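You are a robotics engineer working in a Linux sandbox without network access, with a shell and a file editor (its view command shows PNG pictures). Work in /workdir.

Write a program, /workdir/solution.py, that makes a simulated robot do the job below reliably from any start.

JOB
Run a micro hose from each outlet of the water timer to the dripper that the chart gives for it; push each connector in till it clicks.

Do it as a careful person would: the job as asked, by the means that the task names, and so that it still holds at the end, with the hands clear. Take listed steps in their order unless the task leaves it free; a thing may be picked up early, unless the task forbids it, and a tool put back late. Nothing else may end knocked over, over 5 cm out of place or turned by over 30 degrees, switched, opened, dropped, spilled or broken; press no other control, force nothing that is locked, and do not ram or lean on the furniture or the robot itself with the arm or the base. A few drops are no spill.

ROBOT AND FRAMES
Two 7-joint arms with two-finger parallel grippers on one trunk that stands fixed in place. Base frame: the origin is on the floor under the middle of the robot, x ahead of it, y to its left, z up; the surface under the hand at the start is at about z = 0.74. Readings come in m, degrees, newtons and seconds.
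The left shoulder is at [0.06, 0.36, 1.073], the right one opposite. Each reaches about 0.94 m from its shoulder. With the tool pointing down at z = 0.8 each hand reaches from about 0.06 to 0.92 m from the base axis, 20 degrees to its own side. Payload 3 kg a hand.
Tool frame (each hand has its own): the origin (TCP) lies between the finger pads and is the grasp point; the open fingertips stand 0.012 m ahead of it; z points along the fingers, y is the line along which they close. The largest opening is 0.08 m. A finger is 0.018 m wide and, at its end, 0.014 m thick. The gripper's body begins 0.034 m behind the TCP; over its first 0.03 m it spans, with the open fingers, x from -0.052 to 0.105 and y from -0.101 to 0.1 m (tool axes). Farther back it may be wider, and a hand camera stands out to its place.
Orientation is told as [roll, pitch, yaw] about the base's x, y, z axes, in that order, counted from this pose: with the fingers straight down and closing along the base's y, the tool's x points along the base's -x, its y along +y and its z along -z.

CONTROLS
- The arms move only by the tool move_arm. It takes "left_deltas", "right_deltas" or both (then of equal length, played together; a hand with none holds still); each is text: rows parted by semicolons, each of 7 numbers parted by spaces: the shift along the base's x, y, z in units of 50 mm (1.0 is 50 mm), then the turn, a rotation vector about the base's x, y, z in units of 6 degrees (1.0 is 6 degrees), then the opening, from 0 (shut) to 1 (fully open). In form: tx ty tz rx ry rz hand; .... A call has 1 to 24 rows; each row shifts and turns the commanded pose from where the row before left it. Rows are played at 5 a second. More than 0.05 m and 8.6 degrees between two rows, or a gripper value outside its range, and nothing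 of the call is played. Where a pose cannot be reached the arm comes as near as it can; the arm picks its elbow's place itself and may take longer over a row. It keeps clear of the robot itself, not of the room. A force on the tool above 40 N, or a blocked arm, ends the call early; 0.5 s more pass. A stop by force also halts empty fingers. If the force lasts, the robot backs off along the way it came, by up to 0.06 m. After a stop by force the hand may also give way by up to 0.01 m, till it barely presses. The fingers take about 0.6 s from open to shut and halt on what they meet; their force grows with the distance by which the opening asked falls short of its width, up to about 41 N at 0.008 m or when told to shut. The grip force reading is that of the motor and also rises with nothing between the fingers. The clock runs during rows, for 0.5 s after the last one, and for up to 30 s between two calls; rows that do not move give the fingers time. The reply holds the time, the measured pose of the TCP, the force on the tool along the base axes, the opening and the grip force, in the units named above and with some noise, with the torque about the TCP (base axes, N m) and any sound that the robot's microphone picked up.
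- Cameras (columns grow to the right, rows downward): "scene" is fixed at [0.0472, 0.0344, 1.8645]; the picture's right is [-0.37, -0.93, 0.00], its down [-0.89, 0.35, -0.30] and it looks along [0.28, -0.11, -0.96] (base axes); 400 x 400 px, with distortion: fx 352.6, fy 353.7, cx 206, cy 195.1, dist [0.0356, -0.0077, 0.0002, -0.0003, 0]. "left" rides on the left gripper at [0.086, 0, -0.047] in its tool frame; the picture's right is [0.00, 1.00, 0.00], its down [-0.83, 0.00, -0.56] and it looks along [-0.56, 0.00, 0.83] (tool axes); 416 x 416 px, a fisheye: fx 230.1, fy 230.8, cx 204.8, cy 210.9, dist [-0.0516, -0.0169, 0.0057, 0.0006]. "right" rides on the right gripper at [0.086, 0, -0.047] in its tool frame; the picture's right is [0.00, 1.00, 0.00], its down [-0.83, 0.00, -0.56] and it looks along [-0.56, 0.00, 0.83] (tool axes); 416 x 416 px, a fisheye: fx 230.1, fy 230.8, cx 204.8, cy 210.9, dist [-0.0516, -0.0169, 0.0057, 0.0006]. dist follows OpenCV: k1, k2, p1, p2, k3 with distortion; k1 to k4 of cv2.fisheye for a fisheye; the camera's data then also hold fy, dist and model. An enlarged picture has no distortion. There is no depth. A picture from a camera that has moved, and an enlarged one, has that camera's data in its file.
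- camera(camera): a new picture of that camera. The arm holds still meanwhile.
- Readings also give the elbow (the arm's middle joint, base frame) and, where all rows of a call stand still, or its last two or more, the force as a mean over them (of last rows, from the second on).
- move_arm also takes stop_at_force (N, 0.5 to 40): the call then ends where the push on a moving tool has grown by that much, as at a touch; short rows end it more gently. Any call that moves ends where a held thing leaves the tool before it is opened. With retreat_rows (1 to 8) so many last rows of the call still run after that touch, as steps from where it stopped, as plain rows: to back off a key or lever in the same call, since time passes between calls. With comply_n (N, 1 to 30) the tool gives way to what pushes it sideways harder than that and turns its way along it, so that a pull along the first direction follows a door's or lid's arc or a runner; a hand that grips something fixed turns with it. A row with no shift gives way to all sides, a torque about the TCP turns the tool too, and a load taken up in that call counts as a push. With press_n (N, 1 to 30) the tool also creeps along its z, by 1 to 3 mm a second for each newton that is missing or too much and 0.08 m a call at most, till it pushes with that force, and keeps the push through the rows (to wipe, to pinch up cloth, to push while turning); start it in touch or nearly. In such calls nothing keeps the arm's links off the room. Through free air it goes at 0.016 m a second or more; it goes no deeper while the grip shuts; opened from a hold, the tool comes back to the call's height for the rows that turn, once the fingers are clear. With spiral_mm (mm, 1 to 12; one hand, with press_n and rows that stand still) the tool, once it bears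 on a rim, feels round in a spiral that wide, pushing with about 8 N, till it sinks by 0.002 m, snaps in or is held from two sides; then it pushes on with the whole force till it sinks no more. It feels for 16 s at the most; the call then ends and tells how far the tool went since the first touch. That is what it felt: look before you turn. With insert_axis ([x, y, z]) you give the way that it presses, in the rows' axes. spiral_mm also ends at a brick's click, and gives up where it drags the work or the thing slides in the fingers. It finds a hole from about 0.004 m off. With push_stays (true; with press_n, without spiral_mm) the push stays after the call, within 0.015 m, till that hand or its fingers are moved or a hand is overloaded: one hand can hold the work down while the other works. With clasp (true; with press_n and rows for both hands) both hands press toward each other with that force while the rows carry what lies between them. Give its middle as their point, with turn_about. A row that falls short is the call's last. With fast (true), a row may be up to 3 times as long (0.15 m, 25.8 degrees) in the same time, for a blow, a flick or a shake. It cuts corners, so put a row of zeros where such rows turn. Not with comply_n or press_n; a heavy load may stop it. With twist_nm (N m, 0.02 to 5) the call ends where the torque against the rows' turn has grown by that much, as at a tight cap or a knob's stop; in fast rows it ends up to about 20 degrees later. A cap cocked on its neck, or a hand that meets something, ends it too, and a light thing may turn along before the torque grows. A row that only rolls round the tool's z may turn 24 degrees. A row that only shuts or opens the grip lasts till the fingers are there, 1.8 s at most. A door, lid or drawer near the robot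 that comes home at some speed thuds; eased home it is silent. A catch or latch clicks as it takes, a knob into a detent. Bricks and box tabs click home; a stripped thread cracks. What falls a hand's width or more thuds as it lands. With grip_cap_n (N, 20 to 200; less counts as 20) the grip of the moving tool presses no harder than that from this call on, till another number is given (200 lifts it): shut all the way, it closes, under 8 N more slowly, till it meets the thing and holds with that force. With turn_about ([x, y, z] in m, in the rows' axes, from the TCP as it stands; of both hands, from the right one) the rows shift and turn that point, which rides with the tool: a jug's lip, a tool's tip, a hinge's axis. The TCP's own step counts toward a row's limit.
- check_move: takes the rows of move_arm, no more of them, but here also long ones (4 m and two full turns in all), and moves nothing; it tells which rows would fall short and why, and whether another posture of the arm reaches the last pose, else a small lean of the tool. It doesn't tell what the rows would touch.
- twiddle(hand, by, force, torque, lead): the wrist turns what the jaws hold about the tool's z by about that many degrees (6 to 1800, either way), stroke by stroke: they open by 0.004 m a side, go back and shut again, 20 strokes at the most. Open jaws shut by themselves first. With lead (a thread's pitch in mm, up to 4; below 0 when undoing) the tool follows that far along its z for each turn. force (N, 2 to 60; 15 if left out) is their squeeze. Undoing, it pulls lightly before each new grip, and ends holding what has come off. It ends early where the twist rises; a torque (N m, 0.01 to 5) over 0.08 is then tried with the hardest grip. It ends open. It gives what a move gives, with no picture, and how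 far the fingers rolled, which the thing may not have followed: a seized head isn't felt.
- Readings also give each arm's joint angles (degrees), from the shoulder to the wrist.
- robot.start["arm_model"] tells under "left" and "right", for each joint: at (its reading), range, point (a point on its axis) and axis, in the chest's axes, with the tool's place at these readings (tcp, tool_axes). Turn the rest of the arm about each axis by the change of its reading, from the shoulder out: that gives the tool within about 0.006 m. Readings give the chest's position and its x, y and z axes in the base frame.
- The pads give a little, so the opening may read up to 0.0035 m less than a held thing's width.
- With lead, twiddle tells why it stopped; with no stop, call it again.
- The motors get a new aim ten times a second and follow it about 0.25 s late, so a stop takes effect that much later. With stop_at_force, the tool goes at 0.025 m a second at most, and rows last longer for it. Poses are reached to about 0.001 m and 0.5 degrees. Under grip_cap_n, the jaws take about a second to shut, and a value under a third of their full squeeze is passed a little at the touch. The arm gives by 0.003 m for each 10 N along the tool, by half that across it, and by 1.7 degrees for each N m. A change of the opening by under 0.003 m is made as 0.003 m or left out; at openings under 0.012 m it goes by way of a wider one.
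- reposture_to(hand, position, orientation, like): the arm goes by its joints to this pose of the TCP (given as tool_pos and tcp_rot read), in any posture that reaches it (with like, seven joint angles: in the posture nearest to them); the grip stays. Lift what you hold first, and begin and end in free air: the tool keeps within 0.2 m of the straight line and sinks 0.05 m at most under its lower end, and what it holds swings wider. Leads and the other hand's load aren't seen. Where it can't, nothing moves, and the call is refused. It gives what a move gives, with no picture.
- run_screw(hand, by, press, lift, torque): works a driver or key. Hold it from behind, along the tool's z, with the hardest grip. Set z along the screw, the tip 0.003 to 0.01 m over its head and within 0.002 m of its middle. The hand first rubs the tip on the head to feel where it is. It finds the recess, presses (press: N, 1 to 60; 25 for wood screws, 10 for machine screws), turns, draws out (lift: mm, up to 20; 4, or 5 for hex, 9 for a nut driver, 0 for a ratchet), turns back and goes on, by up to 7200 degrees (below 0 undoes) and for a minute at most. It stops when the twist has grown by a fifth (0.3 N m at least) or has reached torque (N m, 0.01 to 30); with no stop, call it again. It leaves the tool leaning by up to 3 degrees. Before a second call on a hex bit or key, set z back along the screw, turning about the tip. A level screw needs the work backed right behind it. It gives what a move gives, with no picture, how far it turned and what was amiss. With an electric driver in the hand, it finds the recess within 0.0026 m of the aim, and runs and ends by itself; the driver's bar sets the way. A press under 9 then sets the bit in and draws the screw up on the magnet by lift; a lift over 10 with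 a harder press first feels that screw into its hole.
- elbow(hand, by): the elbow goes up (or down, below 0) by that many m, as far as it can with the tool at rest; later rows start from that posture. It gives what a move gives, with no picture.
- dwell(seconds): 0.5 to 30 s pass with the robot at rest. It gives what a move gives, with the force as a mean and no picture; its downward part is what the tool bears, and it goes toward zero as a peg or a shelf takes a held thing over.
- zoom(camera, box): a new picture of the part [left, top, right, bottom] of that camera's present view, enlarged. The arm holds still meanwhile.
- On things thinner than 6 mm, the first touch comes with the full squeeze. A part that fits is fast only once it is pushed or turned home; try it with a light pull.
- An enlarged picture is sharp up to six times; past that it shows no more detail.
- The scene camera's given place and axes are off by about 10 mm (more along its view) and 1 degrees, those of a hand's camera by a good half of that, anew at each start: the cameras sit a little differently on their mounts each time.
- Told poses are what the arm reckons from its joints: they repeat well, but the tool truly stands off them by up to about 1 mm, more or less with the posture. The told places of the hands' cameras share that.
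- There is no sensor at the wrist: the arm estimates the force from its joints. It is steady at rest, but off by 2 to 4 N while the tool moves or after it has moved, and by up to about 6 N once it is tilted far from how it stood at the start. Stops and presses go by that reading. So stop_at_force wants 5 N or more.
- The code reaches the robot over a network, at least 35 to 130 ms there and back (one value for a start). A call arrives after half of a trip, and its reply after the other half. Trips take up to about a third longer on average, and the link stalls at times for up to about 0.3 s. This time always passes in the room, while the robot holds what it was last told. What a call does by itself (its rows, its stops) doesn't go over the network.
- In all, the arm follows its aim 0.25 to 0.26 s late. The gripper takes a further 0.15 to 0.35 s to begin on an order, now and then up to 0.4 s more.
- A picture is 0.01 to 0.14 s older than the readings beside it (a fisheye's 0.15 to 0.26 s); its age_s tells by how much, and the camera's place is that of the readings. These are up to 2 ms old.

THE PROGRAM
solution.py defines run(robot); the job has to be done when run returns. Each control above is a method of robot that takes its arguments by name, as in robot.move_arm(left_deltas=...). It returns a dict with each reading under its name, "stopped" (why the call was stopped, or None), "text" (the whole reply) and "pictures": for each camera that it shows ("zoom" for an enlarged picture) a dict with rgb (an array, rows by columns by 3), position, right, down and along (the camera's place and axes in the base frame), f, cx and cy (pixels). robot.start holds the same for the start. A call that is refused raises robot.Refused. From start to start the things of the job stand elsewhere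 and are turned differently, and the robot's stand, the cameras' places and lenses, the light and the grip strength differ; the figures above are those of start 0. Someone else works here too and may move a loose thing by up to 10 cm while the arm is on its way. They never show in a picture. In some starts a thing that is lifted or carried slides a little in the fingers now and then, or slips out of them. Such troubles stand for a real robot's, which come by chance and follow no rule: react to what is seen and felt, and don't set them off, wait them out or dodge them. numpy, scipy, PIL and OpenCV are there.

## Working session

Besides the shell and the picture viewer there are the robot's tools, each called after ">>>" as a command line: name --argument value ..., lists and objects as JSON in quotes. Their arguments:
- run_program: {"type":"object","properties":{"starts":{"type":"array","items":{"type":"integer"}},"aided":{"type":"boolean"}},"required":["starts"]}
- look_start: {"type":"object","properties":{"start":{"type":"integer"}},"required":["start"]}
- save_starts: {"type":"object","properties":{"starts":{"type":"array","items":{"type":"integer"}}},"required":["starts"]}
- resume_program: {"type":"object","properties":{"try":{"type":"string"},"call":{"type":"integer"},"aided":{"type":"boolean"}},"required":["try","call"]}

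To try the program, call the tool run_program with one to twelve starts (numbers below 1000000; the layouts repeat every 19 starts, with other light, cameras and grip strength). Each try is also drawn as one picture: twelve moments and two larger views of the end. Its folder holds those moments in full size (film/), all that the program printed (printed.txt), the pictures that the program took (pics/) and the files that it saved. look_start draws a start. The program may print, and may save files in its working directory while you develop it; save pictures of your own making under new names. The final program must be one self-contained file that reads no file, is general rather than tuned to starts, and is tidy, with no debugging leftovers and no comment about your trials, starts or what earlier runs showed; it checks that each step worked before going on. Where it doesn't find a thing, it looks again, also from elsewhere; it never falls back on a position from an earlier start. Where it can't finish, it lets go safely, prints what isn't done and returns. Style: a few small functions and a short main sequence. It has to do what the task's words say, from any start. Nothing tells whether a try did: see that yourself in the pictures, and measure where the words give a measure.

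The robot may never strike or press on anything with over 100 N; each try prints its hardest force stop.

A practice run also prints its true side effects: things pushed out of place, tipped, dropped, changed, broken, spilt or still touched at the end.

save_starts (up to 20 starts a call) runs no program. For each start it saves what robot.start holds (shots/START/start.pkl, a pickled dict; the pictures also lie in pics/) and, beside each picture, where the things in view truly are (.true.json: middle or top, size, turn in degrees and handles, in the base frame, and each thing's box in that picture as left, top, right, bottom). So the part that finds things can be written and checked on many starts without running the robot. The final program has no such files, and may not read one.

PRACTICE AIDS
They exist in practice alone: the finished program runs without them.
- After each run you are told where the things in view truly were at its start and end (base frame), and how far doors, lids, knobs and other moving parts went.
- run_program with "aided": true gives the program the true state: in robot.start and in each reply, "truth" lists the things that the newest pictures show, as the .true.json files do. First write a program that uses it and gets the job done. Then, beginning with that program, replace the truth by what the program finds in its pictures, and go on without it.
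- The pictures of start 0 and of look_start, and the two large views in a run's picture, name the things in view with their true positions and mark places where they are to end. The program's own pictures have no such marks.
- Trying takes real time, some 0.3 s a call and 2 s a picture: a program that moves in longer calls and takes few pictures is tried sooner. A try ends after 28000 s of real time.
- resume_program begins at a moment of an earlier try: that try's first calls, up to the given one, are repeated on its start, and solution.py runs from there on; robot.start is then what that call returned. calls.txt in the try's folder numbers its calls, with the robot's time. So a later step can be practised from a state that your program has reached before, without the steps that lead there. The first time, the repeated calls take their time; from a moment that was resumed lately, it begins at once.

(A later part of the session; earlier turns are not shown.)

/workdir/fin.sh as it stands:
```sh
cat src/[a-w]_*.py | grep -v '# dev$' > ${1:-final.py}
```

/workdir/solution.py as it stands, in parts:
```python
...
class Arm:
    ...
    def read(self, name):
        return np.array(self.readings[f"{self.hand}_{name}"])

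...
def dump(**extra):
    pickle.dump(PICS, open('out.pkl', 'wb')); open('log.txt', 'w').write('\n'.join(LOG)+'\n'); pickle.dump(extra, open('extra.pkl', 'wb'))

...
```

```bash
cd /workdir && sh fin.sh final.py && python unused.py final.py; awk 'length>120' final.py | wc -l; wc -l final.py; python -m pyflakes final.py 2>/dev/null; grep -n -E "log\(|peek|SECTION|\.index\b" final.py; cat src/e_chart.py src/f_scene.py src/g_fit.py | grep -v '# dev$'
```

```text
unused top ['run']
Trouble []
Blocked []
OutOfReach []
Picture []
Grid []
Arm []
Bench []
Connector []
Scene []
0
1230 final.py
540:    grey = cv2.blur(np.log(rgb.mean(-1) + 0.02), (41, 3))
586:    logs = np.log(picture.rgb.astype(np.float32) / 255 + 0.03)
588:    red, green, blue = np.moveaxis(logs - np.log(np.median(rgb[seen], 0) + 0.03), -1, 0)
1208:                insist(plug_second_end, arms, bench, dripper, chart.index(dripper))


# ---------------------------------------------------------------- chart
def tint(rgb):
    """Colour without brightness and sheen."""
    low, high = rgb.min(-1, keepdims=True), rgb.max(-1, keepdims=True)
    return (rgb - low) / (1.4 * high - low + 0.01)


def chart_colours(picture, bench):
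    """The colours of the six dots at the ends of the chart's lines, from outlet 1 down, or None."""
    left, rise = np.meshgrid(np.arange(0.33, -0.33, -0.001), np.arange(0.18, -0.14, -0.001))
    rgb = picture.sample(bench.point(0.29 + 0.35 * rise, left, TABLE + 0.21 + rise))[0]
    paper = cv2.dilate(cv2.blur(rgb, (3, 3)), np.ones((31, 31), np.uint8)) + 0.02
    colourful = np.ptp(rgb / paper, axis=-1) / ((rgb / paper).max(-1) + 0.02)
    dots = cv2.blur(colourful, (13, 13)) - cv2.blur(colourful, (41, 41))
    grey = cv2.blur(np.log(rgb.mean(-1) + 0.02), (41, 3))
    lines = np.minimum(np.roll(grey, 7, 0), np.roll(grey, -7, 0)) - grey
    lines = np.roll(ndimage.maximum_filter(lines, (5, 1)), 50, 1)
    best = (0.6, None)
    for spacing in np.arange(24, 44, 0.5):
        rows = np.round(spacing * np.arange(6)).astype(int)
        dot, line = (np.sort([np.roll(score, -row, 0) for row in rows], 0) for score in (dots, lines))
        total = dot.sum(0) * (dot[1] > 0.1) * (line[0] > 0.08)
        row, column = np.unravel_index(total[:-rows[-1]].argmax(), total.shape)
        if total[row, column] > best[0]:
            best = total[row, column], cv2.blur(rgb, (5, 5))[row + rows, column]
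    return best[1]


def dripper_colours(pictures, drippers):
    """The colour of each dripper's top."""
    rims = drippers[:, None] + 0.008 * np.array([towards(a) for a in range(0, 360, 30)])
    rgb, seen = (np.concatenate(part, 1) for part in zip(*[p.sample(rims) for p in pictures]))
    return np.array([np.median(c[s], 0) for c, s in zip(rgb, seen)])


def read_chart(arm, bench, colours):
    """For each outlet, the index of its dripper."""
    for left, height in [(0, 1.05), (0.1, 1.08), (-0.1, 1.08), (0, 1.12)]:
        arm.move((bench.point(-0.02, left, height), bench.yaw, 45), rest=2)
        dots = chart_colours(arm.look(bench.point(0.29, left, 1.0), 0.25), bench)
        if dots is not None:
            unlike = dist(tint(dots)[:, None], tint(colours))
            outlets, drippers = linear_sum_assignment(unlike)
            if unlike[outlets, drippers].max() < 0.5:
                return list(drippers)
    raise Trouble("the chart could not be read")


# ---------------------------------------------------------------- hoses and connectors
HOSE_LIKE, BARREL_LIKE, BRASS_LIKE, NOT_WOOD = range(4)
BENDS = np.array(list(product((-1, 0, 1), repeat=3)))
BENDS = np.vstack([0.09 * BENDS, 0.25 * unit(BENDS[BENDS.any(1)])])


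def ramp(value, low, high):
    return np.clip((value - low) / (high - low), 0, 1)


def evidence(picture, bench):
    """Four maps of a whole view: hose, grey barrel, brass, anything but bare wood; nan where the room is hidden."""
    logs = np.log(picture.rgb.astype(np.float32) / 255 + 0.03)
    rgb, seen = picture.sample(Grid(bench.point(-0.13, 0, bench.table), (0.08, 0.5), 0.005, bench.yaw).points)
    red, green, blue = np.moveaxis(logs - np.log(np.median(rgb[seen], 0) + 0.03), -1, 0)
    wide, leaf = np.ones((15, 15), np.uint8), 2 * green - red - blue
    dark = cv2.morphologyEx(logs.max(-1), cv2.MORPH_BLACKHAT, wide)
    cool = cv2.GaussianBlur(blue - red, (0, 0), 0.8)
    pale_ground = ramp(red + dark, -0.6, -0.3)
    on_light = ramp(cv2.GaussianBlur(dark, (0, 0), 0.8), 0.2, 0.8) * np.maximum(pale_ground, ramp(cool, -0.5, -0.2))
    cooler = cv2.morphologyEx(cool, cv2.MORPH_TOPHAT, wide)
    on_brown = ramp(cooler, 0.15, 0.5) * ramp(red, -0.5, -0.9) * ramp(cool, -0.1, 0.2)
    hose = np.maximum(on_light, on_brown) * ramp(cv2.GaussianBlur(leaf, (0, 0), 0.8), 0.85, 0.45)
    barrel = ramp(blue - red, 0.15, 0.4) * ramp(blue, -0.4, 0.0) * ramp(leaf, 0.4, 0.2)
    brass = ramp(green - blue, 0.15, 0.4) * ramp(red, -0.7, -0.3)
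    other = np.max([ramp(dark, 0.45, 0.75), ramp(blue - red, 0.2, 0.4), brass, ramp(red, -0.8, -1.1)], 0)
    maps = np.stack([hose, barrel, brass, other])
    x, y = np.meshgrid(*((np.arange(len(logs))[:, None] - picture.middle) / picture.focal).T)
    maps[:, (np.hypot(x, y) > 0.95) | (y > 0.58) | (y > 0.27) & (abs(x) > 0.28)] = np.nan
    return maps


@dataclass
class Connector:
    """A connector: the middle of its barrel's front face, and the way its pin points."""
    front: np.ndarray
    way: np.ndarray

    def at(self, along):
        return self.front + np.multiply.outer(along, self.way)


class Scene:
    """What several whole views, taken from different places, tell about points in space."""

    def __init__(self, pictures, bench):
        self.bench, self.views = bench, [(p, evidence(p, bench)) for p in pictures]

    def shows(self, kind, points):
        """How well all views that see the points agree on that kind of thing there (0..1)."""
        values = np.array([ndimage.map_coordinates(maps[kind], np.moveaxis(p.project(points), -1, 0)[::-1],
                                                   order=1, cval=np.nan) for p, maps in self.views])
        count = np.isfinite(values).sum(0)
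        if kind == BRASS_LIKE:
            return np.nan_to_num(values).max(0)
        ranked = np.sort(np.nan_to_num(values, nan=1.0), 0)
        if kind == NOT_WOOD:
            return ranked[0]
        least = np.where(count > 3, (ranked[0] + ranked[1]) / 2, ranked[0])
        return (least + np.nansum(values, 0) / np.maximum(count, 1)) / 2 * (count > 1)

    def likeness(self, fronts, ways):
        """How much it looks like a connector with its hose, for each front and way."""
        def part(kind, alongs, aside=0.0):
            points = fronts + aside * unit(np.cross(UP, ways)) + np.multiply.outer(alongs, ways)
            return self.shows(kind, points).mean(0)

        barrel = part(BARREL_LIKE, [-0.004, -0.013, -0.022])
        beside = part(BARREL_LIKE, [-0.013], 0.012) + part(BARREL_LIKE, [-0.013], -0.012)
        return barrel * (1 - beside / 2) * (part(BRASS_LIKE, [0.004, 0.007]) + part(HOSE_LIKE, [-0.033, -0.04])) / 2

    def connector_at(self, point):
        """The best fitting connector near the point, and its likeness."""
        ways = unit([towards(a) + slope * UP for a in range(0, 360, 15) for slope in (-0.6, 0, 0.6)])
        fronts, rng = point + 0.013 * ways, np.random.default_rng(0)
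        for spread in (1.0, 0.7, 0.4, 0.2):
            best = np.argsort(-self.likeness(fronts, ways))[:6]
            noise = spread * rng.normal(size=(2, 300, 3)) * (np.arange(300) >= 6)[:, None]
            middles = np.tile(fronts[best] - 0.013 * ways[best], (50, 1)) + 0.003 * noise[0]
            ways = unit(np.tile(ways[best], (50, 1)) + 0.2 * noise[1])
            fronts = middles + 0.013 * ways
        likeness = self.likeness(fronts, ways)
        best = np.argsort(-likeness)[:20]
        return Connector(fronts[best].mean(0), unit(ways[best].mean(0))), likeness.max()

    def loose_connectors(self):
        """The connectors that lie or hang about, outside the sockets."""
        level = Grid(self.bench.point(-0.02, 0, self.bench.table), (0.24, 0.68), 0.005, self.bench.yaw).points
        points = level + np.multiply.outer(np.arange(0.008, 0.09, 0.008), UP)[:, None, None]
        grey = ndimage.uniform_filter(self.shows(BARREL_LIKE, points), (1, 3, 3))
        seeds = points[(grey > 0.35) & (grey == ndimage.maximum_filter(grey, (7, 3, 3)))]
        sockets, found = np.vstack([self.bench.outlets[self.bench.done], self.bench.drippers]), []
        for c, likeness in sorted(map(self.connector_at, seeds), key=lambda fit: -fit[1]):
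            in_socket = np.linalg.norm((sockets - c.at(-0.013)) / [0.014, 0.014, 0.035], axis=1).min() < 1
            on_label = self.bench.ground(c.front) > self.bench.table + 0.15 and c.front[2] > self.bench.table + 0.03
            if likeness > 0.5 and not in_socket and not on_label:
                found += [c] * all(dist(c.at(-0.013), f.at(-0.013)) > 0.013 for f in found)
        return found

    def trace(self, connector, goal=None, beam=500):
        """Follow the hose from a connector to the goal, or else wherever it leads: its line, and how well it fits."""
        step = HOSE / 50
        lines, heads, scores = connector.at([-BARREL])[None], -connector.way[None], np.zeros(1)
        for left in np.arange(49, -1, -1) * step:
            ways = unit(heads[:, None] + BENDS)
            points = (lines[:, -1:] + step * ways).reshape(-1, 3)
            totals = (scores[:, None] - 4 * dist(ways, heads[:, None]) ** 2).ravel() + self.shows(HOSE_LIKE, points)
            totals -= 500 * np.maximum(self.bench.table + 0.002 - points[:, 2], 0)
            if goal is not None:
                gap = dist(points, goal.at(-BARREL - min(left, 0.015)))
                totals -= 200 * np.maximum(gap - max(left - 0.01, 0.005), 0)
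            order = np.argsort(-totals)[:12 * beam]
            cells = np.round(np.hstack([points[order] / 0.003, ways.reshape(-1, 3)[order] / 0.3])).astype(np.int64)
            keep = order[np.sort(np.unique(cells @ 1000 ** np.arange(6), return_index=True)[1])[:beam]]
            lines = np.concatenate([lines[keep // len(BENDS)], points[keep, None]], 1)
            heads, scores = ways.reshape(-1, 3)[keep], totals[keep]
        if goal is None:
            scores += 10 * self.likeness(lines[:, -1] + BARREL * heads, heads) - 10
        return lines[scores.argmax()], scores.max() / 50


# ---------------------------------------------------------------- a connector from close by
PIN_SHAPE = [(0.0, PIN_R), (0.009, PIN_R), (PIN, 0.0024)]
BARREL_SHAPE = [(0.0, 0.0065), (-0.001, BARREL_R), (-0.022, BARREL_R), (-BARREL, 0.0044)]


def outline(picture, connector, shape):
    """Evenly spread points of a round part that lie on its outline in the picture."""
    side = unit(np.cross(connector.way, connector.front - picture.position))
    angles = np.radians(np.arange(0, 360, 5))
    circle = np.outer(np.cos(angles), side) + np.outer(np.sin(angles), np.cross(connector.way, side))
    points = np.vstack([connector.at(along) + radius * circle for along, radius in shape])
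    hull = cv2.convexHull(picture.project(points).astype(np.float32), returnPoints=False)[:, 0]
    points = points[np.append(hull, hull[0])]
    length = np.append(0, np.cumsum(dist(points[1:], points[:-1])))
    return np.stack([np.interp(np.arange(0, length[-1], 0.0006), length, column) for column in points.T], 1)


def edges(picture, points, reach, brass):
    """Where the part's edge is found across each outline point: normals, pixels, and whether it is distinct."""
    pixels = picture.project(points)
    normals = unit((np.roll(pixels, -1, 0) - np.roll(pixels, 1, 0))[:, ::-1] * [1, -1])
    span = int(reach * picture.focal[0] / dist(points[0], picture.position)) + 7
    across = (pixels[:, None] + np.arange(-span, span + 1)[:, None] * normals[:, None]).astype(np.float32)
    rgb = cv2.remap(cv2.GaussianBlur(picture.rgb.astype(np.float32), (0, 0), 0.8), across[..., 0], across[..., 1],
                    cv2.INTER_LINEAR, borderMode=cv2.BORDER_REPLICATE)
    warm = (rgb[..., 0] + rgb[..., 1]) / 2 if not brass else rgb[..., :2].min(-1)
    warm = (warm - rgb[..., 2]) / (warm + rgb[..., 2] + 20)
    inner, outer = warm[:, 3:-7], warm[:, 7:-3]
    step = (inner - outer) * ramp(inner, 0.3, 0.5) if brass else 2 * (outer - inner) * ramp(inner, 0.25, 0.15)
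    rows, best = np.arange(len(points))[:, None], step.argmax(1) + 5
    near = rgb[rows, best[:, None] + np.arange(-4, 5)]
    change = near[:, :1] - near[:, -1:]
    inside = np.clip(((near - near[:, -1:]) * change).sum(-1) / ((change ** 2).sum(-1) + 1e-6), 0, 1).sum(1)
    return normals, pixels + normals * (best - span + inside - 4.5)[:, None], step.max(1) > 0.14


def covers(picture, points, others):
    hull = picture.project(points).astype(np.float32)
    return np.array([cv2.pointPolygonTest(hull, tuple(p), True) > -3 for p in picture.project(others)])


def matches(picture, c, reach, shown):
    """The connector's visible outline points, whether each is on the pin, and the edges found across them."""
    pin, barrel = outline(picture, c, PIN_SHAPE), outline(picture, c, BARREL_SHAPE)
    points, on_pin = np.vstack([pin, barrel]) - c.front, np.arange(len(pin) + len(barrel)) < len(pin)
    facing = c.way @ (picture.position - c.front) > 0
    visible = np.concatenate([facing | ~covers(picture, barrel, pin), ~covers(picture, pin, barrel)])
    found = map(np.concatenate, zip(edges(picture, pin, reach, brass=True), edges(picture, barrel, reach, brass=False)))
    return [part[visible & (points @ c.way > -shown)] for part in (points, on_pin, *found)]


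def fit_outline(pictures, c, reach, shown, swing):
    """Move a connector till its outline lies on the pictures' edges; also gives how well its pin and barrel match."""
    for reach in np.geomspace(reach, 0.0006, 7):
        found = [matches(picture, c, reach, shown) for picture in pictures]
        _, on_pin, _, _, distinct = map(np.concatenate, zip(*found))

        def misses(x):
            shift, spin = c.front + x[:3], Rotation.from_rotvec(x[3:])
            return np.concatenate([((p.project(shift + spin.apply(points)) - pixels) * normals).sum(1)
                                   * dist(c.front, p.position) / p.focal[0]
                                   for p, (points, _, normals, pixels, _) in zip(pictures, found)])

        def errors(x):
            return np.concatenate([misses(x)[distinct] / (0.2 * reach), x[:3] / 0.004, x[3:] / swing])

        x = least_squares(errors, np.zeros(6), loss="cauchy", x_scale=[0.001] * 3 + [0.05] * 3, max_nfev=8).x
        match = distinct / (1 + (misses(x) / 0.0003) ** 2)
        c = Connector(c.front + x[:3], Rotation.from_rotvec(x[3:]).apply(c.way))
    return c, match[on_pin].mean(), match[~on_pin].mean()


def fit_connector(pictures, guess, reach, shown=BARREL):
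    """The best fit from the guess, and from the guess tipped towards and away from the camera."""
    view = unit(pictures[0].position - guess.front)
    starts = [Connector(guess.front, unit(guess.way + tip * view)) for tip in (0, 0.3, -0.3)]
    return max((fit_outline(pictures, c, reach, shown, 0.2) for c in starts), key=lambda fit: fit[1] + fit[2])
```

```bash
cd /workdir && sh fin.sh solution.py && cp solution.py final_044.py && cp -r src src_old8 && python -c "import ast;ast.parse(open('solution.py').read())" && grep -c "" solution.py && grep -n "open(\|pickle\|# dev" solution.py
```

```text
1230
```

>>> run_program --starts '[85,88,89,91,93,94,95,98,102,109,111,116]'

```text
start 85: the program ran to its end; ended at 1377 s after 900 calls; force stops 0; side effects: none; picture: runs/044_start85/film.png
truly, at the start (base frame, m): micro hose middle [0.434, 0.221, 0.744]; hose connector middle [0.423, 0.407, 0.747], turned -177.0 degrees; hose connector middle [0.446, 0.035, 0.747], turned -176.0 degrees; micro hose middle [0.322, -0.329, 0.744]; hose connector middle [0.308, -0.144, 0.747], turned -176.0 degrees; hose connector middle [0.336, -0.516, 0.747], turned -176.0 degrees; micro hose middle [0.33, 0.151, 0.744]; hose connector middle [0.311, 0.337, 0.747], turned -175.0 degrees; hose connector middle [0.35, -0.034, 0.747], turned -175.0 degrees; micro hose middle [0.397, -0.315, 0.744]; hose connector middle [0.404, -0.128, 0.747], turned 177.0 degrees; hose connector middle [0.391, -0.501, 0.747], turned 177.0 degrees; micro hose middle [0.403, 0.005, 0.745]; hose connector middle [0.446, 0.186, 0.748], turned -105.0 degrees; hose connector middle [0.361, -0.176, 0.747], turned 170.0 degrees; micro hose middle [0.46, -0.248, 0.744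]
truly, at the end (base frame, m): micro hose middle [0.558, 0.005, 0.885]; hose connector middle [0.59, -0.055, 0.808], turned 0.0 degrees; hose connector middle [0.518, 0.005, 0.792], turned -170.0 degrees; micro hose middle [0.573, 0.042, 0.888]; hose connector middle [0.59, 0.125, 0.808], turned 0.0 degrees; hose connector middle [0.519, -0.037, 0.793], turned -176.0 degrees; micro hose middle [0.567, -0.043, 0.888]; hose connector middle [0.59, 0.035, 0.808], turned 3.0 degrees; hose connector middle [0.518, -0.121, 0.792], turned -122.0 degrees; micro hose middle [0.565, -0.243, 0.888]; hose connector middle [0.518, -0.163, 0.792], turned 3.0 degrees; hose connector middle [0.59, -0.325, 0.808], turned 179.0 degrees; micro hose middle [0.577, -0.172, 0.889]; hose connector middle [0.518, -0.205, 0.792], turned 1.0 degrees; hose connector middle [0.59, -0.145, 0.808], turned -179.0 degrees; micro hose middle [0.562, -0.158, 0.89]
All six hoses are plugged in.

start 88: the program ran to its end; ended at 1569 s after 1019 calls; force stops 0; side effects: none; picture: runs/044_start88/film.png
truly, at the start (base frame, m): micro hose middle [0.403, 0.171, 0.746]; hose connector middle [0.466, 0.347, 0.747], turned 162.0 degrees; hose connector middle [0.343, -0.005, 0.747], turned -17.0 degrees; micro hose middle [0.324, -0.292, 0.744]; hose connector middle [0.325, -0.105, 0.747], turned 179.0 degrees; hose connector middle [0.323, -0.478, 0.747], turned 179.0 degrees; micro hose middle [0.367, 0.11, 0.744]; hose connector middle [0.384, 0.29, 0.747], turned 160.0 degrees; hose connector middle [0.37, -0.074, 0.747], turned 175.0 degrees; micro hose middle [0.366, -0.348, 0.744]; hose connector middle [0.368, -0.161, 0.747], turned 179.0 degrees; hose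 connector middle [0.365, -0.534, 0.747], turned 179.0 degrees; micro hose middle [0.44, 0.101, 0.745]; hose connector middle [0.427, 0.287, 0.748], turned -86.0 degrees; hose connector middle [0.449, -0.084, 0.747], turned -171.0 degrees; micro hose middle [0.412, -0.294, 0.744]
truly, at the end (base frame, m): micro hose middle [0.565, -0.16, 0.888]; hose connector middle [0.518, -0.079, 0.792], turned -31.0 degrees; hose connector middle [0.59, -0.235, 0.808], turned -180.0 degrees; micro hose middle [0.569, 0.042, 0.888]; hose connector middle [0.59, 0.125, 0.808], turned 2.0 degrees; hose connector middle [0.518, -0.037, 0.792], turned 180.0 degrees; micro hose middle [0.571, -0.045, 0.887]; hose connector middle [0.59, 0.035, 0.808], turned 0.0 degrees; hose connector middle [0.518, -0.121, 0.792], turned -153.0 degrees; micro hose middle [0.567, -0.243, 0.888]; hose connector middle [0.517, -0.163, 0.792], turned -1.0 degrees; hose connector middle [0.59, -0.325, 0.808], turned 180.0 degrees; micro hose middle [0.557, 0.005, 0.885]; hose connector middle [0.59, -0.055, 0.808], turned 1.0 degrees; hose connector middle [0.518, 0.005, 0.792], turned -150.0 degrees; micro hose middle [0.566, -0.208, 0.884]
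All six hoses are plugged in.

start 89: the program ran to its end; ended at 1457 s after 997 calls; force stops 0; side effects: none; picture: runs/044_start89/film.png
truly, at the start (base frame, m): micro hose middle [0.228, 0.172, 0.744]; hose connector middle [0.244, 0.358, 0.747], turned 175.0 degrees; hose connector middle [0.212, -0.014, 0.747], turned 175.0 degrees; micro hose middle [0.235, -0.308, 0.744]; hose connector middle [0.224, -0.122, 0.747], turned -177.0 degrees; hose connector middle [0.246, -0.494, 0.747], turned -177.0 degrees; micro hose middle [0.279, 0.224, 0.744]; hose connector middle [0.298, 0.409, 0.747], turned 174.0 degrees; hose connector middle [0.26, 0.038, 0.747], turned 174.0 degrees; micro hose middle [0.258, -0.21, 0.744]; hose connector middle [0.249, -0.024, 0.747], turned -178.0 degrees; hose connector middle [0.267, -0.397, 0.747], turned -178.0 degrees; micro hose middle [0.361, 0.187, 0.744]; hose connector middle [0.386, 0.372, 0.747], turned 172.0 degrees; hose connector middle [0.337, 0.002, 0.747], turned 172.0 degrees; micro hose middle [0.367, -0.276, 0.744]
truly, at the end (base frame, m): micro hose middle [0.475, -0.188, 0.886]; hose connector middle [0.418, -0.113, 0.792], turned 0.0 degrees; hose connector middle [0.49, -0.275, 0.808], turned 180.0 degrees; micro hose middle [0.469, 0.089, 0.888]; hose connector middle [0.49, 0.175, 0.808], turned 1.0 degrees; hose connector middle [0.418, 0.013, 0.792], turned -180.0 degrees; micro hose middle [0.453, -0.109, 0.89]; hose connector middle [0.418, -0.029, 0.792], turned -61.0 degrees; hose connector middle [0.49, -0.185, 0.808], turned -179.0 degrees; micro hose middle [0.458, 0.008, 0.89]; hose connector middle [0.49, 0.085, 0.808], turned 0.0 degrees; hose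 connector middle [0.418, -0.071, 0.792], turned -143.0 degrees; micro hose middle [0.452, 0.055, 0.885]; hose connector middle [0.49, -0.005, 0.808], turned 1.0 degrees; hose connector middle [0.418, 0.055, 0.792], turned -149.0 degrees; micro hose middle [0.45, -0.159, 0.883]
All six hoses are plugged in.

start 91: the program ran to its end; ended at 1464 s after 1015 calls; force stops 0; side effects: none; picture: runs/044_start91/film.png
truly, at the start (base frame, m): micro hose middle [0.221, 0.149, 0.744]; hose connector middle [0.228, -0.037, 0.747], turned -179.0 degrees; micro hose middle [0.237, -0.293, 0.744]; hose connector middle [0.251, -0.107, 0.747], turned 175.0 degrees; hose connector middle [0.224, -0.479, 0.747], turned 175.0 degrees; micro hose middle [0.334, 0.196, 0.744]; hose connector middle [0.371, 0.379, 0.747], turned 171.0 degrees; hose connector middle [0.29, 0.014, 0.747], turned 170.0 degrees; micro hose middle [0.292, -0.289, 0.744]; hose connector middle [0.296, -0.103, 0.747], turned 178.0 degrees; hose connector middle [0.288, -0.476, 0.747], turned 178.0 degrees; micro hose middle [0.308, 0.251, 0.745]; hose connector middle [0.303, 0.437, 0.747], turned 178.0 degrees; hose connector middle [0.341, 0.071, 0.748], turned -78.0 degrees; micro hose middle [0.33, -0.219, 0.744]; hose connector middle [0.339, -0.033, 0.747], turned 177.0 degrees
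truly, at the end (base frame, m): micro hose middle [0.47, -0.193, 0.888]; hose connector middle [0.418, -0.113, 0.792], turned -4.0 degrees; hose connector middle [0.49, -0.275, 0.808], turned 180.0 degrees; micro hose middle [0.471, 0.091, 0.887]; hose connector middle [0.49, 0.175, 0.808], turned -1.0 degrees; hose connector middle [0.418, 0.013, 0.792], turned -180.0 degrees; micro hose middle [0.471, 0.004, 0.887]; hose connector middle [0.49, 0.085, 0.808], turned 0.0 degrees; hose connector middle [0.418, -0.071, 0.792], turned -150.0 degrees; micro hose middle [0.459, 0.055, 0.885]; hose connector middle [0.49, -0.005, 0.808], turned -1.0 degrees; hose connector middle [0.418, 0.055, 0.792], turned -150.0 degrees; micro hose middle [0.464, -0.108, 0.889]; hose connector middle [0.418, -0.029, 0.792], turned 1.0 degrees; hose connector middle [0.49, -0.185, 0.808], turned 179.0 degrees; micro hose middle [0.458, -0.16, 0.882]
All six hoses are plugged in.

start 93: the program ran to its end; ended at 1486 s after 1006 calls; force stops 0; side effects: none; picture: runs/044_start93/film.png
truly, at the start (base frame, m): micro hose middle [0.278, 0.052, 0.744]; hose connector middle [0.296, 0.238, 0.747], turned 174.0 degrees; hose connector middle [0.259, -0.134, 0.747], turned 174.0 degrees; micro hose middle [0.335, -0.457, 0.744]; hose connector middle [0.284, -0.278, 0.747], turned -165.0 degrees; hose connector middle [0.386, -0.637, 0.747], turned -165.0 degrees; micro hose middle [0.326, 0.057, 0.744]; hose connector middle [0.344, 0.243, 0.747], turned 174.0 degrees; hose connector middle [0.307, -0.129, 0.747], turned 174.0 degrees; micro hose middle [0.402, -0.359, 0.746]; hose connector middle [0.331, -0.188, 0.748], turned -67.0 degrees; hose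 connector middle [0.454, -0.538, 0.747], turned -158.0 degrees; micro hose middle [0.447, 0.137, 0.744]; hose connector middle [0.505, 0.314, 0.747], turned 161.0 degrees; hose connector middle [0.389, -0.041, 0.747], turned 161.0 degrees; micro hose middle [0.378, -0.314, 0.744]
truly, at the end (base frame, m): micro hose middle [0.508, -0.009, 0.889]; hose connector middle [0.54, 0.075, 0.808], turned 1.0 degrees; hose connector middle [0.468, -0.087, 0.792], turned -177.0 degrees; micro hose middle [0.502, -0.21, 0.889]; hose connector middle [0.468, -0.129, 0.792], turned -4.0 degrees; hose connector middle [0.54, -0.285, 0.808], turned -179.0 degrees; micro hose middle [0.505, -0.289, 0.889]; hose connector middle [0.468, -0.213, 0.792], turned 10.0 degrees; hose connector middle [0.54, -0.375, 0.808], turned 180.0 degrees; micro hose middle [0.506, -0.093, 0.89]; hose connector middle [0.54, -0.015, 0.808], turned 2.0 degrees; hose connector middle [0.468, -0.171, 0.792], turned -133.0 degrees; micro hose middle [0.497, -0.051, 0.886]; hose connector middle [0.54, -0.105, 0.808], turned -1.0 degrees; hose connector middle [0.468, -0.045, 0.792], turned -150.0 degrees; micro hose middle [0.491, -0.248, 0.884]
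right hand: the right hand did not get where it should
All six hoses are plugged in.

start 94: the program ran to its end; ended at 1888 s after 1277 calls; force stops 0; side effects: none; picture: runs/044_start94/film.png
truly, at the start (base frame, m): micro hose middle [0.278, 0.108, 0.744]; hose connector middle [0.269, 0.294, 0.747], turned -178.0 degrees; hose connector middle [0.287, -0.078, 0.747], turned -178.0 degrees; micro hose middle [0.291, -0.358, 0.744]; hose connector middle [0.294, -0.172, 0.747], turned 178.0 degrees; hose connector middle [0.288, -0.545, 0.747], turned 178.0 degrees; micro hose middle [0.328, 0.117, 0.744]; hose connector middle [0.328, 0.303, 0.747], turned 180.0 degrees; hose connector middle [0.329, -0.07, 0.747], turned 180.0 degrees; micro hose middle [0.35, -0.388, 0.744]; hose connector middle [0.358, -0.202, 0.747], turned 177.0 degrees; hose connector middle [0.341, -0.574, 0.747], turned 177.0 degrees; micro hose middle [0.39, 0.182, 0.744]; hose connector middle [0.424, 0.365, 0.747], turned 169.0 degrees; hose connector middle [0.357, -0.002, 0.747], turned 169.0 degrees; micro hose middle [0.392, -0.334, 0.744]
truly, at the end (base frame, m): micro hose middle [0.519, -0.242, 0.888]; hose connector middle [0.468, -0.163, 0.792], turned -4.0 degrees; hose connector middle [0.54, -0.325, 0.808], turned 179.0 degrees; micro hose middle [0.521, 0.042, 0.887]; hose connector middle [0.54, 0.125, 0.808], turned 0.0 degrees; hose connector middle [0.469, -0.037, 0.792], turned -177.0 degrees; micro hose middle [0.506, -0.201, 0.884]; hose connector middle [0.468, -0.205, 0.792], turned -152.0 degrees; hose connector middle [0.54, -0.145, 0.808], turned -86.0 degrees; micro hose middle [0.512, -0.158, 0.889]; hose connector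 middle [0.468, -0.079, 0.792], turned -30.0 degrees; hose connector middle [0.54, -0.235, 0.808], turned -180.0 degrees; micro hose middle [0.514, -0.04, 0.889]; hose connector middle [0.468, -0.121, 0.792], turned 129.0 degrees; hose connector middle [0.54, 0.035, 0.808], turned 115.0 degrees; micro hose middle [0.532, -0.024, 0.888]
left hand: the connector has slid in the fingers
left hand: the connector has left the socket
right hand: the connector is not held well
left hand: the connector is not held well
All six hoses are plugged in.

start 95: the program ran to its end; ended at 1592 s after 1085 calls; force stops 0; side effects: none; picture: runs/044_start95/film.png
truly, at the start (base frame, m): micro hose middle [0.238, 0.249, 0.744]; hose connector middle [0.258, 0.434, 0.747], turned 172.0 degrees; hose connector middle [0.218, 0.063, 0.747], turned 172.0 degrees; micro hose middle [0.223, -0.343, 0.744]; hose connector middle [0.249, -0.158, 0.747], turned 167.0 degrees; hose connector middle [0.203, -0.529, 0.747], turned 171.0 degrees; micro hose middle [0.256, 0.095, 0.744]; hose connector middle [0.306, 0.272, 0.747], turned 97.0 degrees; hose connector middle [0.234, -0.09, 0.747], turned 175.0 degrees; micro hose middle [0.35, -0.299, 0.746]; hose connector middle [0.271, -0.132, 0.747], turned 17.0 degrees; hose connector middle [0.475, -0.427, 0.748], turned -121.0 degrees; micro hose middle [0.314, 0.161, 0.744]; hose connector middle [0.315, 0.347, 0.747], turned 179.0 degrees; hose connector middle [0.312, -0.025, 0.747], turned 179.0 degrees; micro hose middle [0.33, -0.278, 0.744]
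truly, at the end (base frame, m): micro hose middle [0.47, -0.194, 0.887]; hose connector middle [0.418, -0.113, 0.792], turned -1.0 degrees; hose connector middle [0.49, -0.275, 0.808], turned 179.0 degrees; micro hose middle [0.461, 0.024, 0.891]; hose connector middle [0.49, -0.005, 0.808], turned 0.0 degrees; hose connector middle [0.418, 0.055, 0.793], turned -110.0 degrees; micro hose middle [0.468, 0.002, 0.89]; hose connector middle [0.49, 0.085, 0.808], turned 1.0 degrees; hose connector middle [0.418, -0.071, 0.792], turned -135.0 degrees; micro hose middle [0.48, -0.127, 0.888]; hose connector middle [0.418, -0.155, 0.792], turned -39.0 degrees; hose connector middle [0.49, -0.095, 0.808], turned -179.0 degrees; micro hose middle [0.455, 0.092, 0.889]; hose connector middle [0.49, 0.175, 0.808], turned -1.0 degrees; hose connector middle [0.418, 0.013, 0.792], turned 177.0 degrees; micro hose middle [0.459, -0.111, 0.89]
All six hoses are plugged in.

start 98: the program ran to its end; ended at 1568 s after 1017 calls; force stops 0; side effects: none; picture: runs/044_start98/film.png
truly, at the start (base frame, m): micro hose middle [0.268, 0.085, 0.744]; hose connector middle [0.28, 0.271, 0.747], turned 176.0 degrees; hose connector middle [0.257, -0.101, 0.747], turned 176.0 degrees; micro hose middle [0.288, -0.318, 0.744]; hose connector middle [0.289, -0.132, 0.747], turned 179.0 degrees; hose connector middle [0.287, -0.505, 0.747], turned 179.0 degrees; micro hose middle [0.356, 0.144, 0.744]; hose connector middle [0.377, 0.329, 0.747], turned 173.0 degrees; hose connector middle [0.334, -0.042, 0.747], turned 173.0 degrees; micro hose middle [0.335, -0.295, 0.744]; hose connector middle [0.344, -0.108, 0.747], turned 177.0 degrees; hose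 connector middle [0.327, -0.481, 0.747], turned 177.0 degrees; micro hose middle [0.39, 0.083, 0.744]; hose connector middle [0.402, 0.269, 0.747], turned 176.0 degrees; hose connector middle [0.379, -0.103, 0.747], turned 176.0 degrees; micro hose middle [0.376, -0.385, 0.744]
truly, at the end (base frame, m): micro hose middle [0.52, -0.293, 0.888]; hose connector middle [0.468, -0.213, 0.793], turned -6.0 degrees; hose connector middle [0.54, -0.375, 0.808], turned -180.0 degrees; micro hose middle [0.52, -0.008, 0.888]; hose connector middle [0.54, 0.075, 0.808], turned 2.0 degrees; hose connector middle [0.468, -0.087, 0.793], turned -154.0 degrees; micro hose middle [0.523, -0.095, 0.887]; hose connector middle [0.54, -0.015, 0.808], turned 0.0 degrees; hose connector middle [0.468, -0.171, 0.792], turned -131.0 degrees; micro hose middle [0.518, -0.209, 0.888]; hose connector middle [0.468, -0.129, 0.792], turned -30.0 degrees; hose connector middle [0.54, -0.285, 0.808], turned 180.0 degrees; micro hose middle [0.511, -0.046, 0.885]; hose connector middle [0.54, -0.105, 0.808], turned 0.0 degrees; hose connector middle [0.468, -0.045, 0.792], turned -160.0 degrees; micro hose middle [0.516, -0.258, 0.883]
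All six hoses are plugged in.

start 102: the program ran to its end; ended at 1539 s after 1001 calls; force stops 0; side effects: none; picture: runs/044_start102/film.png
truly, at the start (base frame, m): micro hose middle [0.273, 0.087, 0.744]; hose connector middle [0.266, 0.274, 0.747], turned -179.0 degrees; hose connector middle [0.279, -0.099, 0.747], turned -178.0 degrees; micro hose middle [0.27, -0.358, 0.744]; hose connector middle [0.266, -0.172, 0.747], turned -179.0 degrees; hose connector middle [0.274, -0.545, 0.747], turned -180.0 degrees; micro hose middle [0.329, 0.076, 0.744]; hose connector middle [0.306, 0.261, 0.747], turned -173.0 degrees; hose connector middle [0.353, -0.109, 0.747], turned -174.0 degrees; micro hose middle [0.339, -0.391, 0.744]; hose connector middle [0.342, -0.204, 0.747], turned 179.0 degrees; hose connector middle [0.338, -0.578, 0.747], turned 179.0 degrees; micro hose middle [0.396, 0.043, 0.744]; hose connector middle [0.404, 0.229, 0.747], turned 177.0 degrees; hose connector middle [0.388, -0.144, 0.747], turned 177.0 degrees; micro hose middle [0.41, -0.387, 0.744]
truly, at the end (base frame, m): micro hose middle [0.519, -0.293, 0.888]; hose connector middle [0.468, -0.213, 0.792], turned -5.0 degrees; hose connector middle [0.54, -0.375, 0.808], turned -179.0 degrees; micro hose middle [0.518, -0.008, 0.888]; hose connector middle [0.54, 0.075, 0.808], turned 2.0 degrees; hose connector middle [0.468, -0.087, 0.792], turned -175.0 degrees; micro hose middle [0.521, -0.095, 0.888]; hose connector middle [0.54, -0.015, 0.809], turned 1.0 degrees; hose connector middle [0.468, -0.171, 0.792], turned -122.0 degrees; micro hose middle [0.515, -0.209, 0.889]; hose connector middle [0.468, -0.129, 0.792], turned -39.0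 degrees; hose connector middle [0.54, -0.285, 0.808], turned -179.0 degrees; micro hose middle [0.508, -0.046, 0.885]; hose connector middle [0.54, -0.105, 0.808], turned 0.0 degrees; hose connector middle [0.468, -0.045, 0.792], turned -160.0 degrees; micro hose middle [0.514, -0.258, 0.883]
All six hoses are plugged in.

start 109: the program ran to its end; ended at 1518 s after 1018 calls; force stops 0; side effects: none; picture: runs/044_start109/film.png
truly, at the start (base frame, m): micro hose middle [0.282, 0.055, 0.744]; hose connector middle [0.283, 0.242, 0.747], turned 179.0 degrees; hose connector middle [0.281, -0.131, 0.747], turned 179.0 degrees; micro hose middle [0.274, -0.392, 0.744]; hose connector middle [0.256, -0.207, 0.747], turned -175.0 degrees; hose connector middle [0.292, -0.578, 0.747], turned -175.0 degrees; micro hose middle [0.326, 0.045, 0.744]; hose connector middle [0.328, 0.232, 0.747], turned 179.0 degrees; hose connector middle [0.323, -0.141, 0.747], turned 179.0 degrees; micro hose middle [0.323, -0.389, 0.744]; hose connector middle [0.315, -0.202, 0.747], turned -178.0 degrees; hose connector middle [0.332, -0.575, 0.747], turned -178.0 degrees; micro hose middle [0.401, 0.101, 0.744]; hose connector middle [0.442, 0.283, 0.747], turned 167.0 degrees; hose connector middle [0.36, -0.081, 0.747], turned 167.0 degrees; micro hose middle [0.423, -0.351, 0.744]
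truly, at the end (base frame, m): micro hose middle [0.506, -0.009, 0.89]; hose connector middle [0.54, 0.075, 0.808], turned 2.0 degrees; hose connector middle [0.467, -0.087, 0.792], turned -177.0 degrees; micro hose middle [0.502, -0.26, 0.883]; hose connector middle [0.468, -0.255, 0.792], turned -30.0 degrees; hose connector middle [0.54, -0.195, 0.808], turned -180.0 degrees; micro hose middle [0.519, -0.095, 0.888]; hose connector middle [0.54, -0.015, 0.808], turned 0.0 degrees; hose connector middle [0.468, -0.171, 0.792], turned -146.0 degrees; micro hose middle [0.523, -0.288, 0.887]; hose connector middle [0.467, -0.213, 0.793], turned 1.0 degrees; hose connector middle [0.54, -0.375, 0.808], turned -180.0 degrees; micro hose middle [0.502, -0.052, 0.887]; hose connector middle [0.54, -0.105, 0.808], turned 1.0 degrees; hose connector middle [0.468, -0.045, 0.792], turned -150.0 degrees; micro hose middle [0.504, -0.209, 0.889]
right hand: the connector is not as it was seen
All six hoses are plugged in.

start 111: the program ran to its end; ended at 1402 s after 973 calls; force stops 0; side effects: none; picture: runs/044_start111/film.png
truly, at the start (base frame, m): micro hose middle [0.275, 0.078, 0.744]; hose connector middle [0.258, 0.264, 0.747], turned -175.0 degrees; hose connector middle [0.291, -0.107, 0.747], turned -175.0 degrees; micro hose middle [0.265, -0.44, 0.744]; hose connector middle [0.259, -0.254, 0.747], turned -179.0 degrees; hose connector middle [0.27, -0.627, 0.747], turned -179.0 degrees; micro hose middle [0.368, 0.095, 0.744]; hose connector middle [0.401, 0.278, 0.747], turned 172.0 degrees; hose connector middle [0.336, -0.089, 0.747], turned 171.0 degrees; micro hose middle [0.311, -0.441, 0.746]; hose connector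 middle [0.338, -0.257, 0.747], turned -90.0 degrees; hose connector middle [0.31, -0.625, 0.747], turned -171.0 degrees; micro hose middle [0.378, 0.021, 0.745]; hose connector middle [0.361, 0.206, 0.748], turned -135.0 degrees; hose connector middle [0.388, -0.165, 0.747], turned 180.0 degrees; micro hose middle [0.324, -0.382, 0.744]
truly, at the end (base frame, m): micro hose middle [0.522, -0.341, 0.887]; hose connector middle [0.468, -0.263, 0.792], turned -5.0 degrees; hose connector middle [0.54, -0.425, 0.808], turned -180.0 degrees; micro hose middle [0.511, -0.308, 0.883]; hose connector middle [0.468, -0.305, 0.792], turned -65.0 degrees; hose connector middle [0.54, -0.245, 0.808], turned -179.0 degrees; micro hose middle [0.52, -0.142, 0.888]; hose connector middle [0.54, -0.065, 0.808], turned 0.0 degrees; hose connector middle [0.468, -0.221, 0.792], turned -121.0 degrees; micro hose middle [0.515, -0.26, 0.888]; hose connector middle [0.468, -0.179, 0.792], turned -30.0 degrees; hose connector middle [0.54, -0.335, 0.808], turned 180.0 degrees; micro hose middle [0.511, -0.095, 0.885]; hose connector middle [0.54, -0.155, 0.808], turned 1.0 degrees; hose connector middle [0.468, -0.095, 0.792], turned -159.0 degrees; micro hose middle [0.52, -0.057, 0.888]
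All six hoses are plugged in.

start 116: the program ran to its end; ended at 1598 s after 1068 calls; force stops 0; side effects: none; picture: runs/044_start116/film.png
truly, at the start (base frame, m): micro hose middle [0.248, 0.149, 0.744]; hose connector middle [0.247, 0.336, 0.747], turned 180.0 degrees; hose connector middle [0.248, -0.037, 0.747], turned 180.0 degrees; micro hose middle [0.243, -0.416, 0.746]; hose connector middle [0.296, -0.242, 0.748], turned -122.0 degrees; hose connector middle [0.237, -0.601, 0.747], turned -171.0 degrees; micro hose middle [0.288, 0.09, 0.744]; hose connector middle [0.275, 0.276, 0.747], turned -177.0 degrees; hose connector middle [0.3, -0.096, 0.747], turned -177.0 degrees; micro hose middle [0.248, -0.291, 0.744]; hose connector middle [0.214, -0.107, 0.747], turned -179.0 degrees; hose connector middle [0.278, -0.477, 0.747], turned 177.0 degrees; micro hose middle [0.377, 0.126, 0.744]; hose connector middle [0.415, 0.308, 0.747], turned 168.0 degrees; hose connector middle [0.34, -0.057, 0.747], turned 168.0 degrees; micro hose middle [0.357, -0.355, 0.744]
truly, at the end (base frame, m): micro hose middle [0.474, -0.286, 0.887]; hose connector middle [0.418, -0.213, 0.792], turned 5.0 degrees; hose connector middle [0.49, -0.375, 0.808], turned 179.0 degrees; micro hose middle [0.467, -0.096, 0.889]; hose connector middle [0.49, -0.015, 0.808], turned 0.0 degrees; hose connector middle [0.417, -0.171, 0.792], turned -119.0 degrees; micro hose middle [0.461, -0.073, 0.891]; hose connector middle [0.49, -0.105, 0.808], turned 0.0 degrees; hose connector middle [0.418, -0.045, 0.792], turned -117.0 degrees; micro hose middle [0.453, -0.007, 0.889]; hose connector middle [0.49, 0.075, 0.808], turned 0.0 degrees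; hose connector middle [0.417, -0.087, 0.792], turned -177.0 degrees; micro hose middle [0.478, -0.227, 0.887]; hose connector middle [0.418, -0.255, 0.792], turned -50.0 degrees; hose connector middle [0.49, -0.195, 0.808], turned -180.0 degrees; micro hose middle [0.457, -0.207, 0.89]
All six hoses are plugged in.
```

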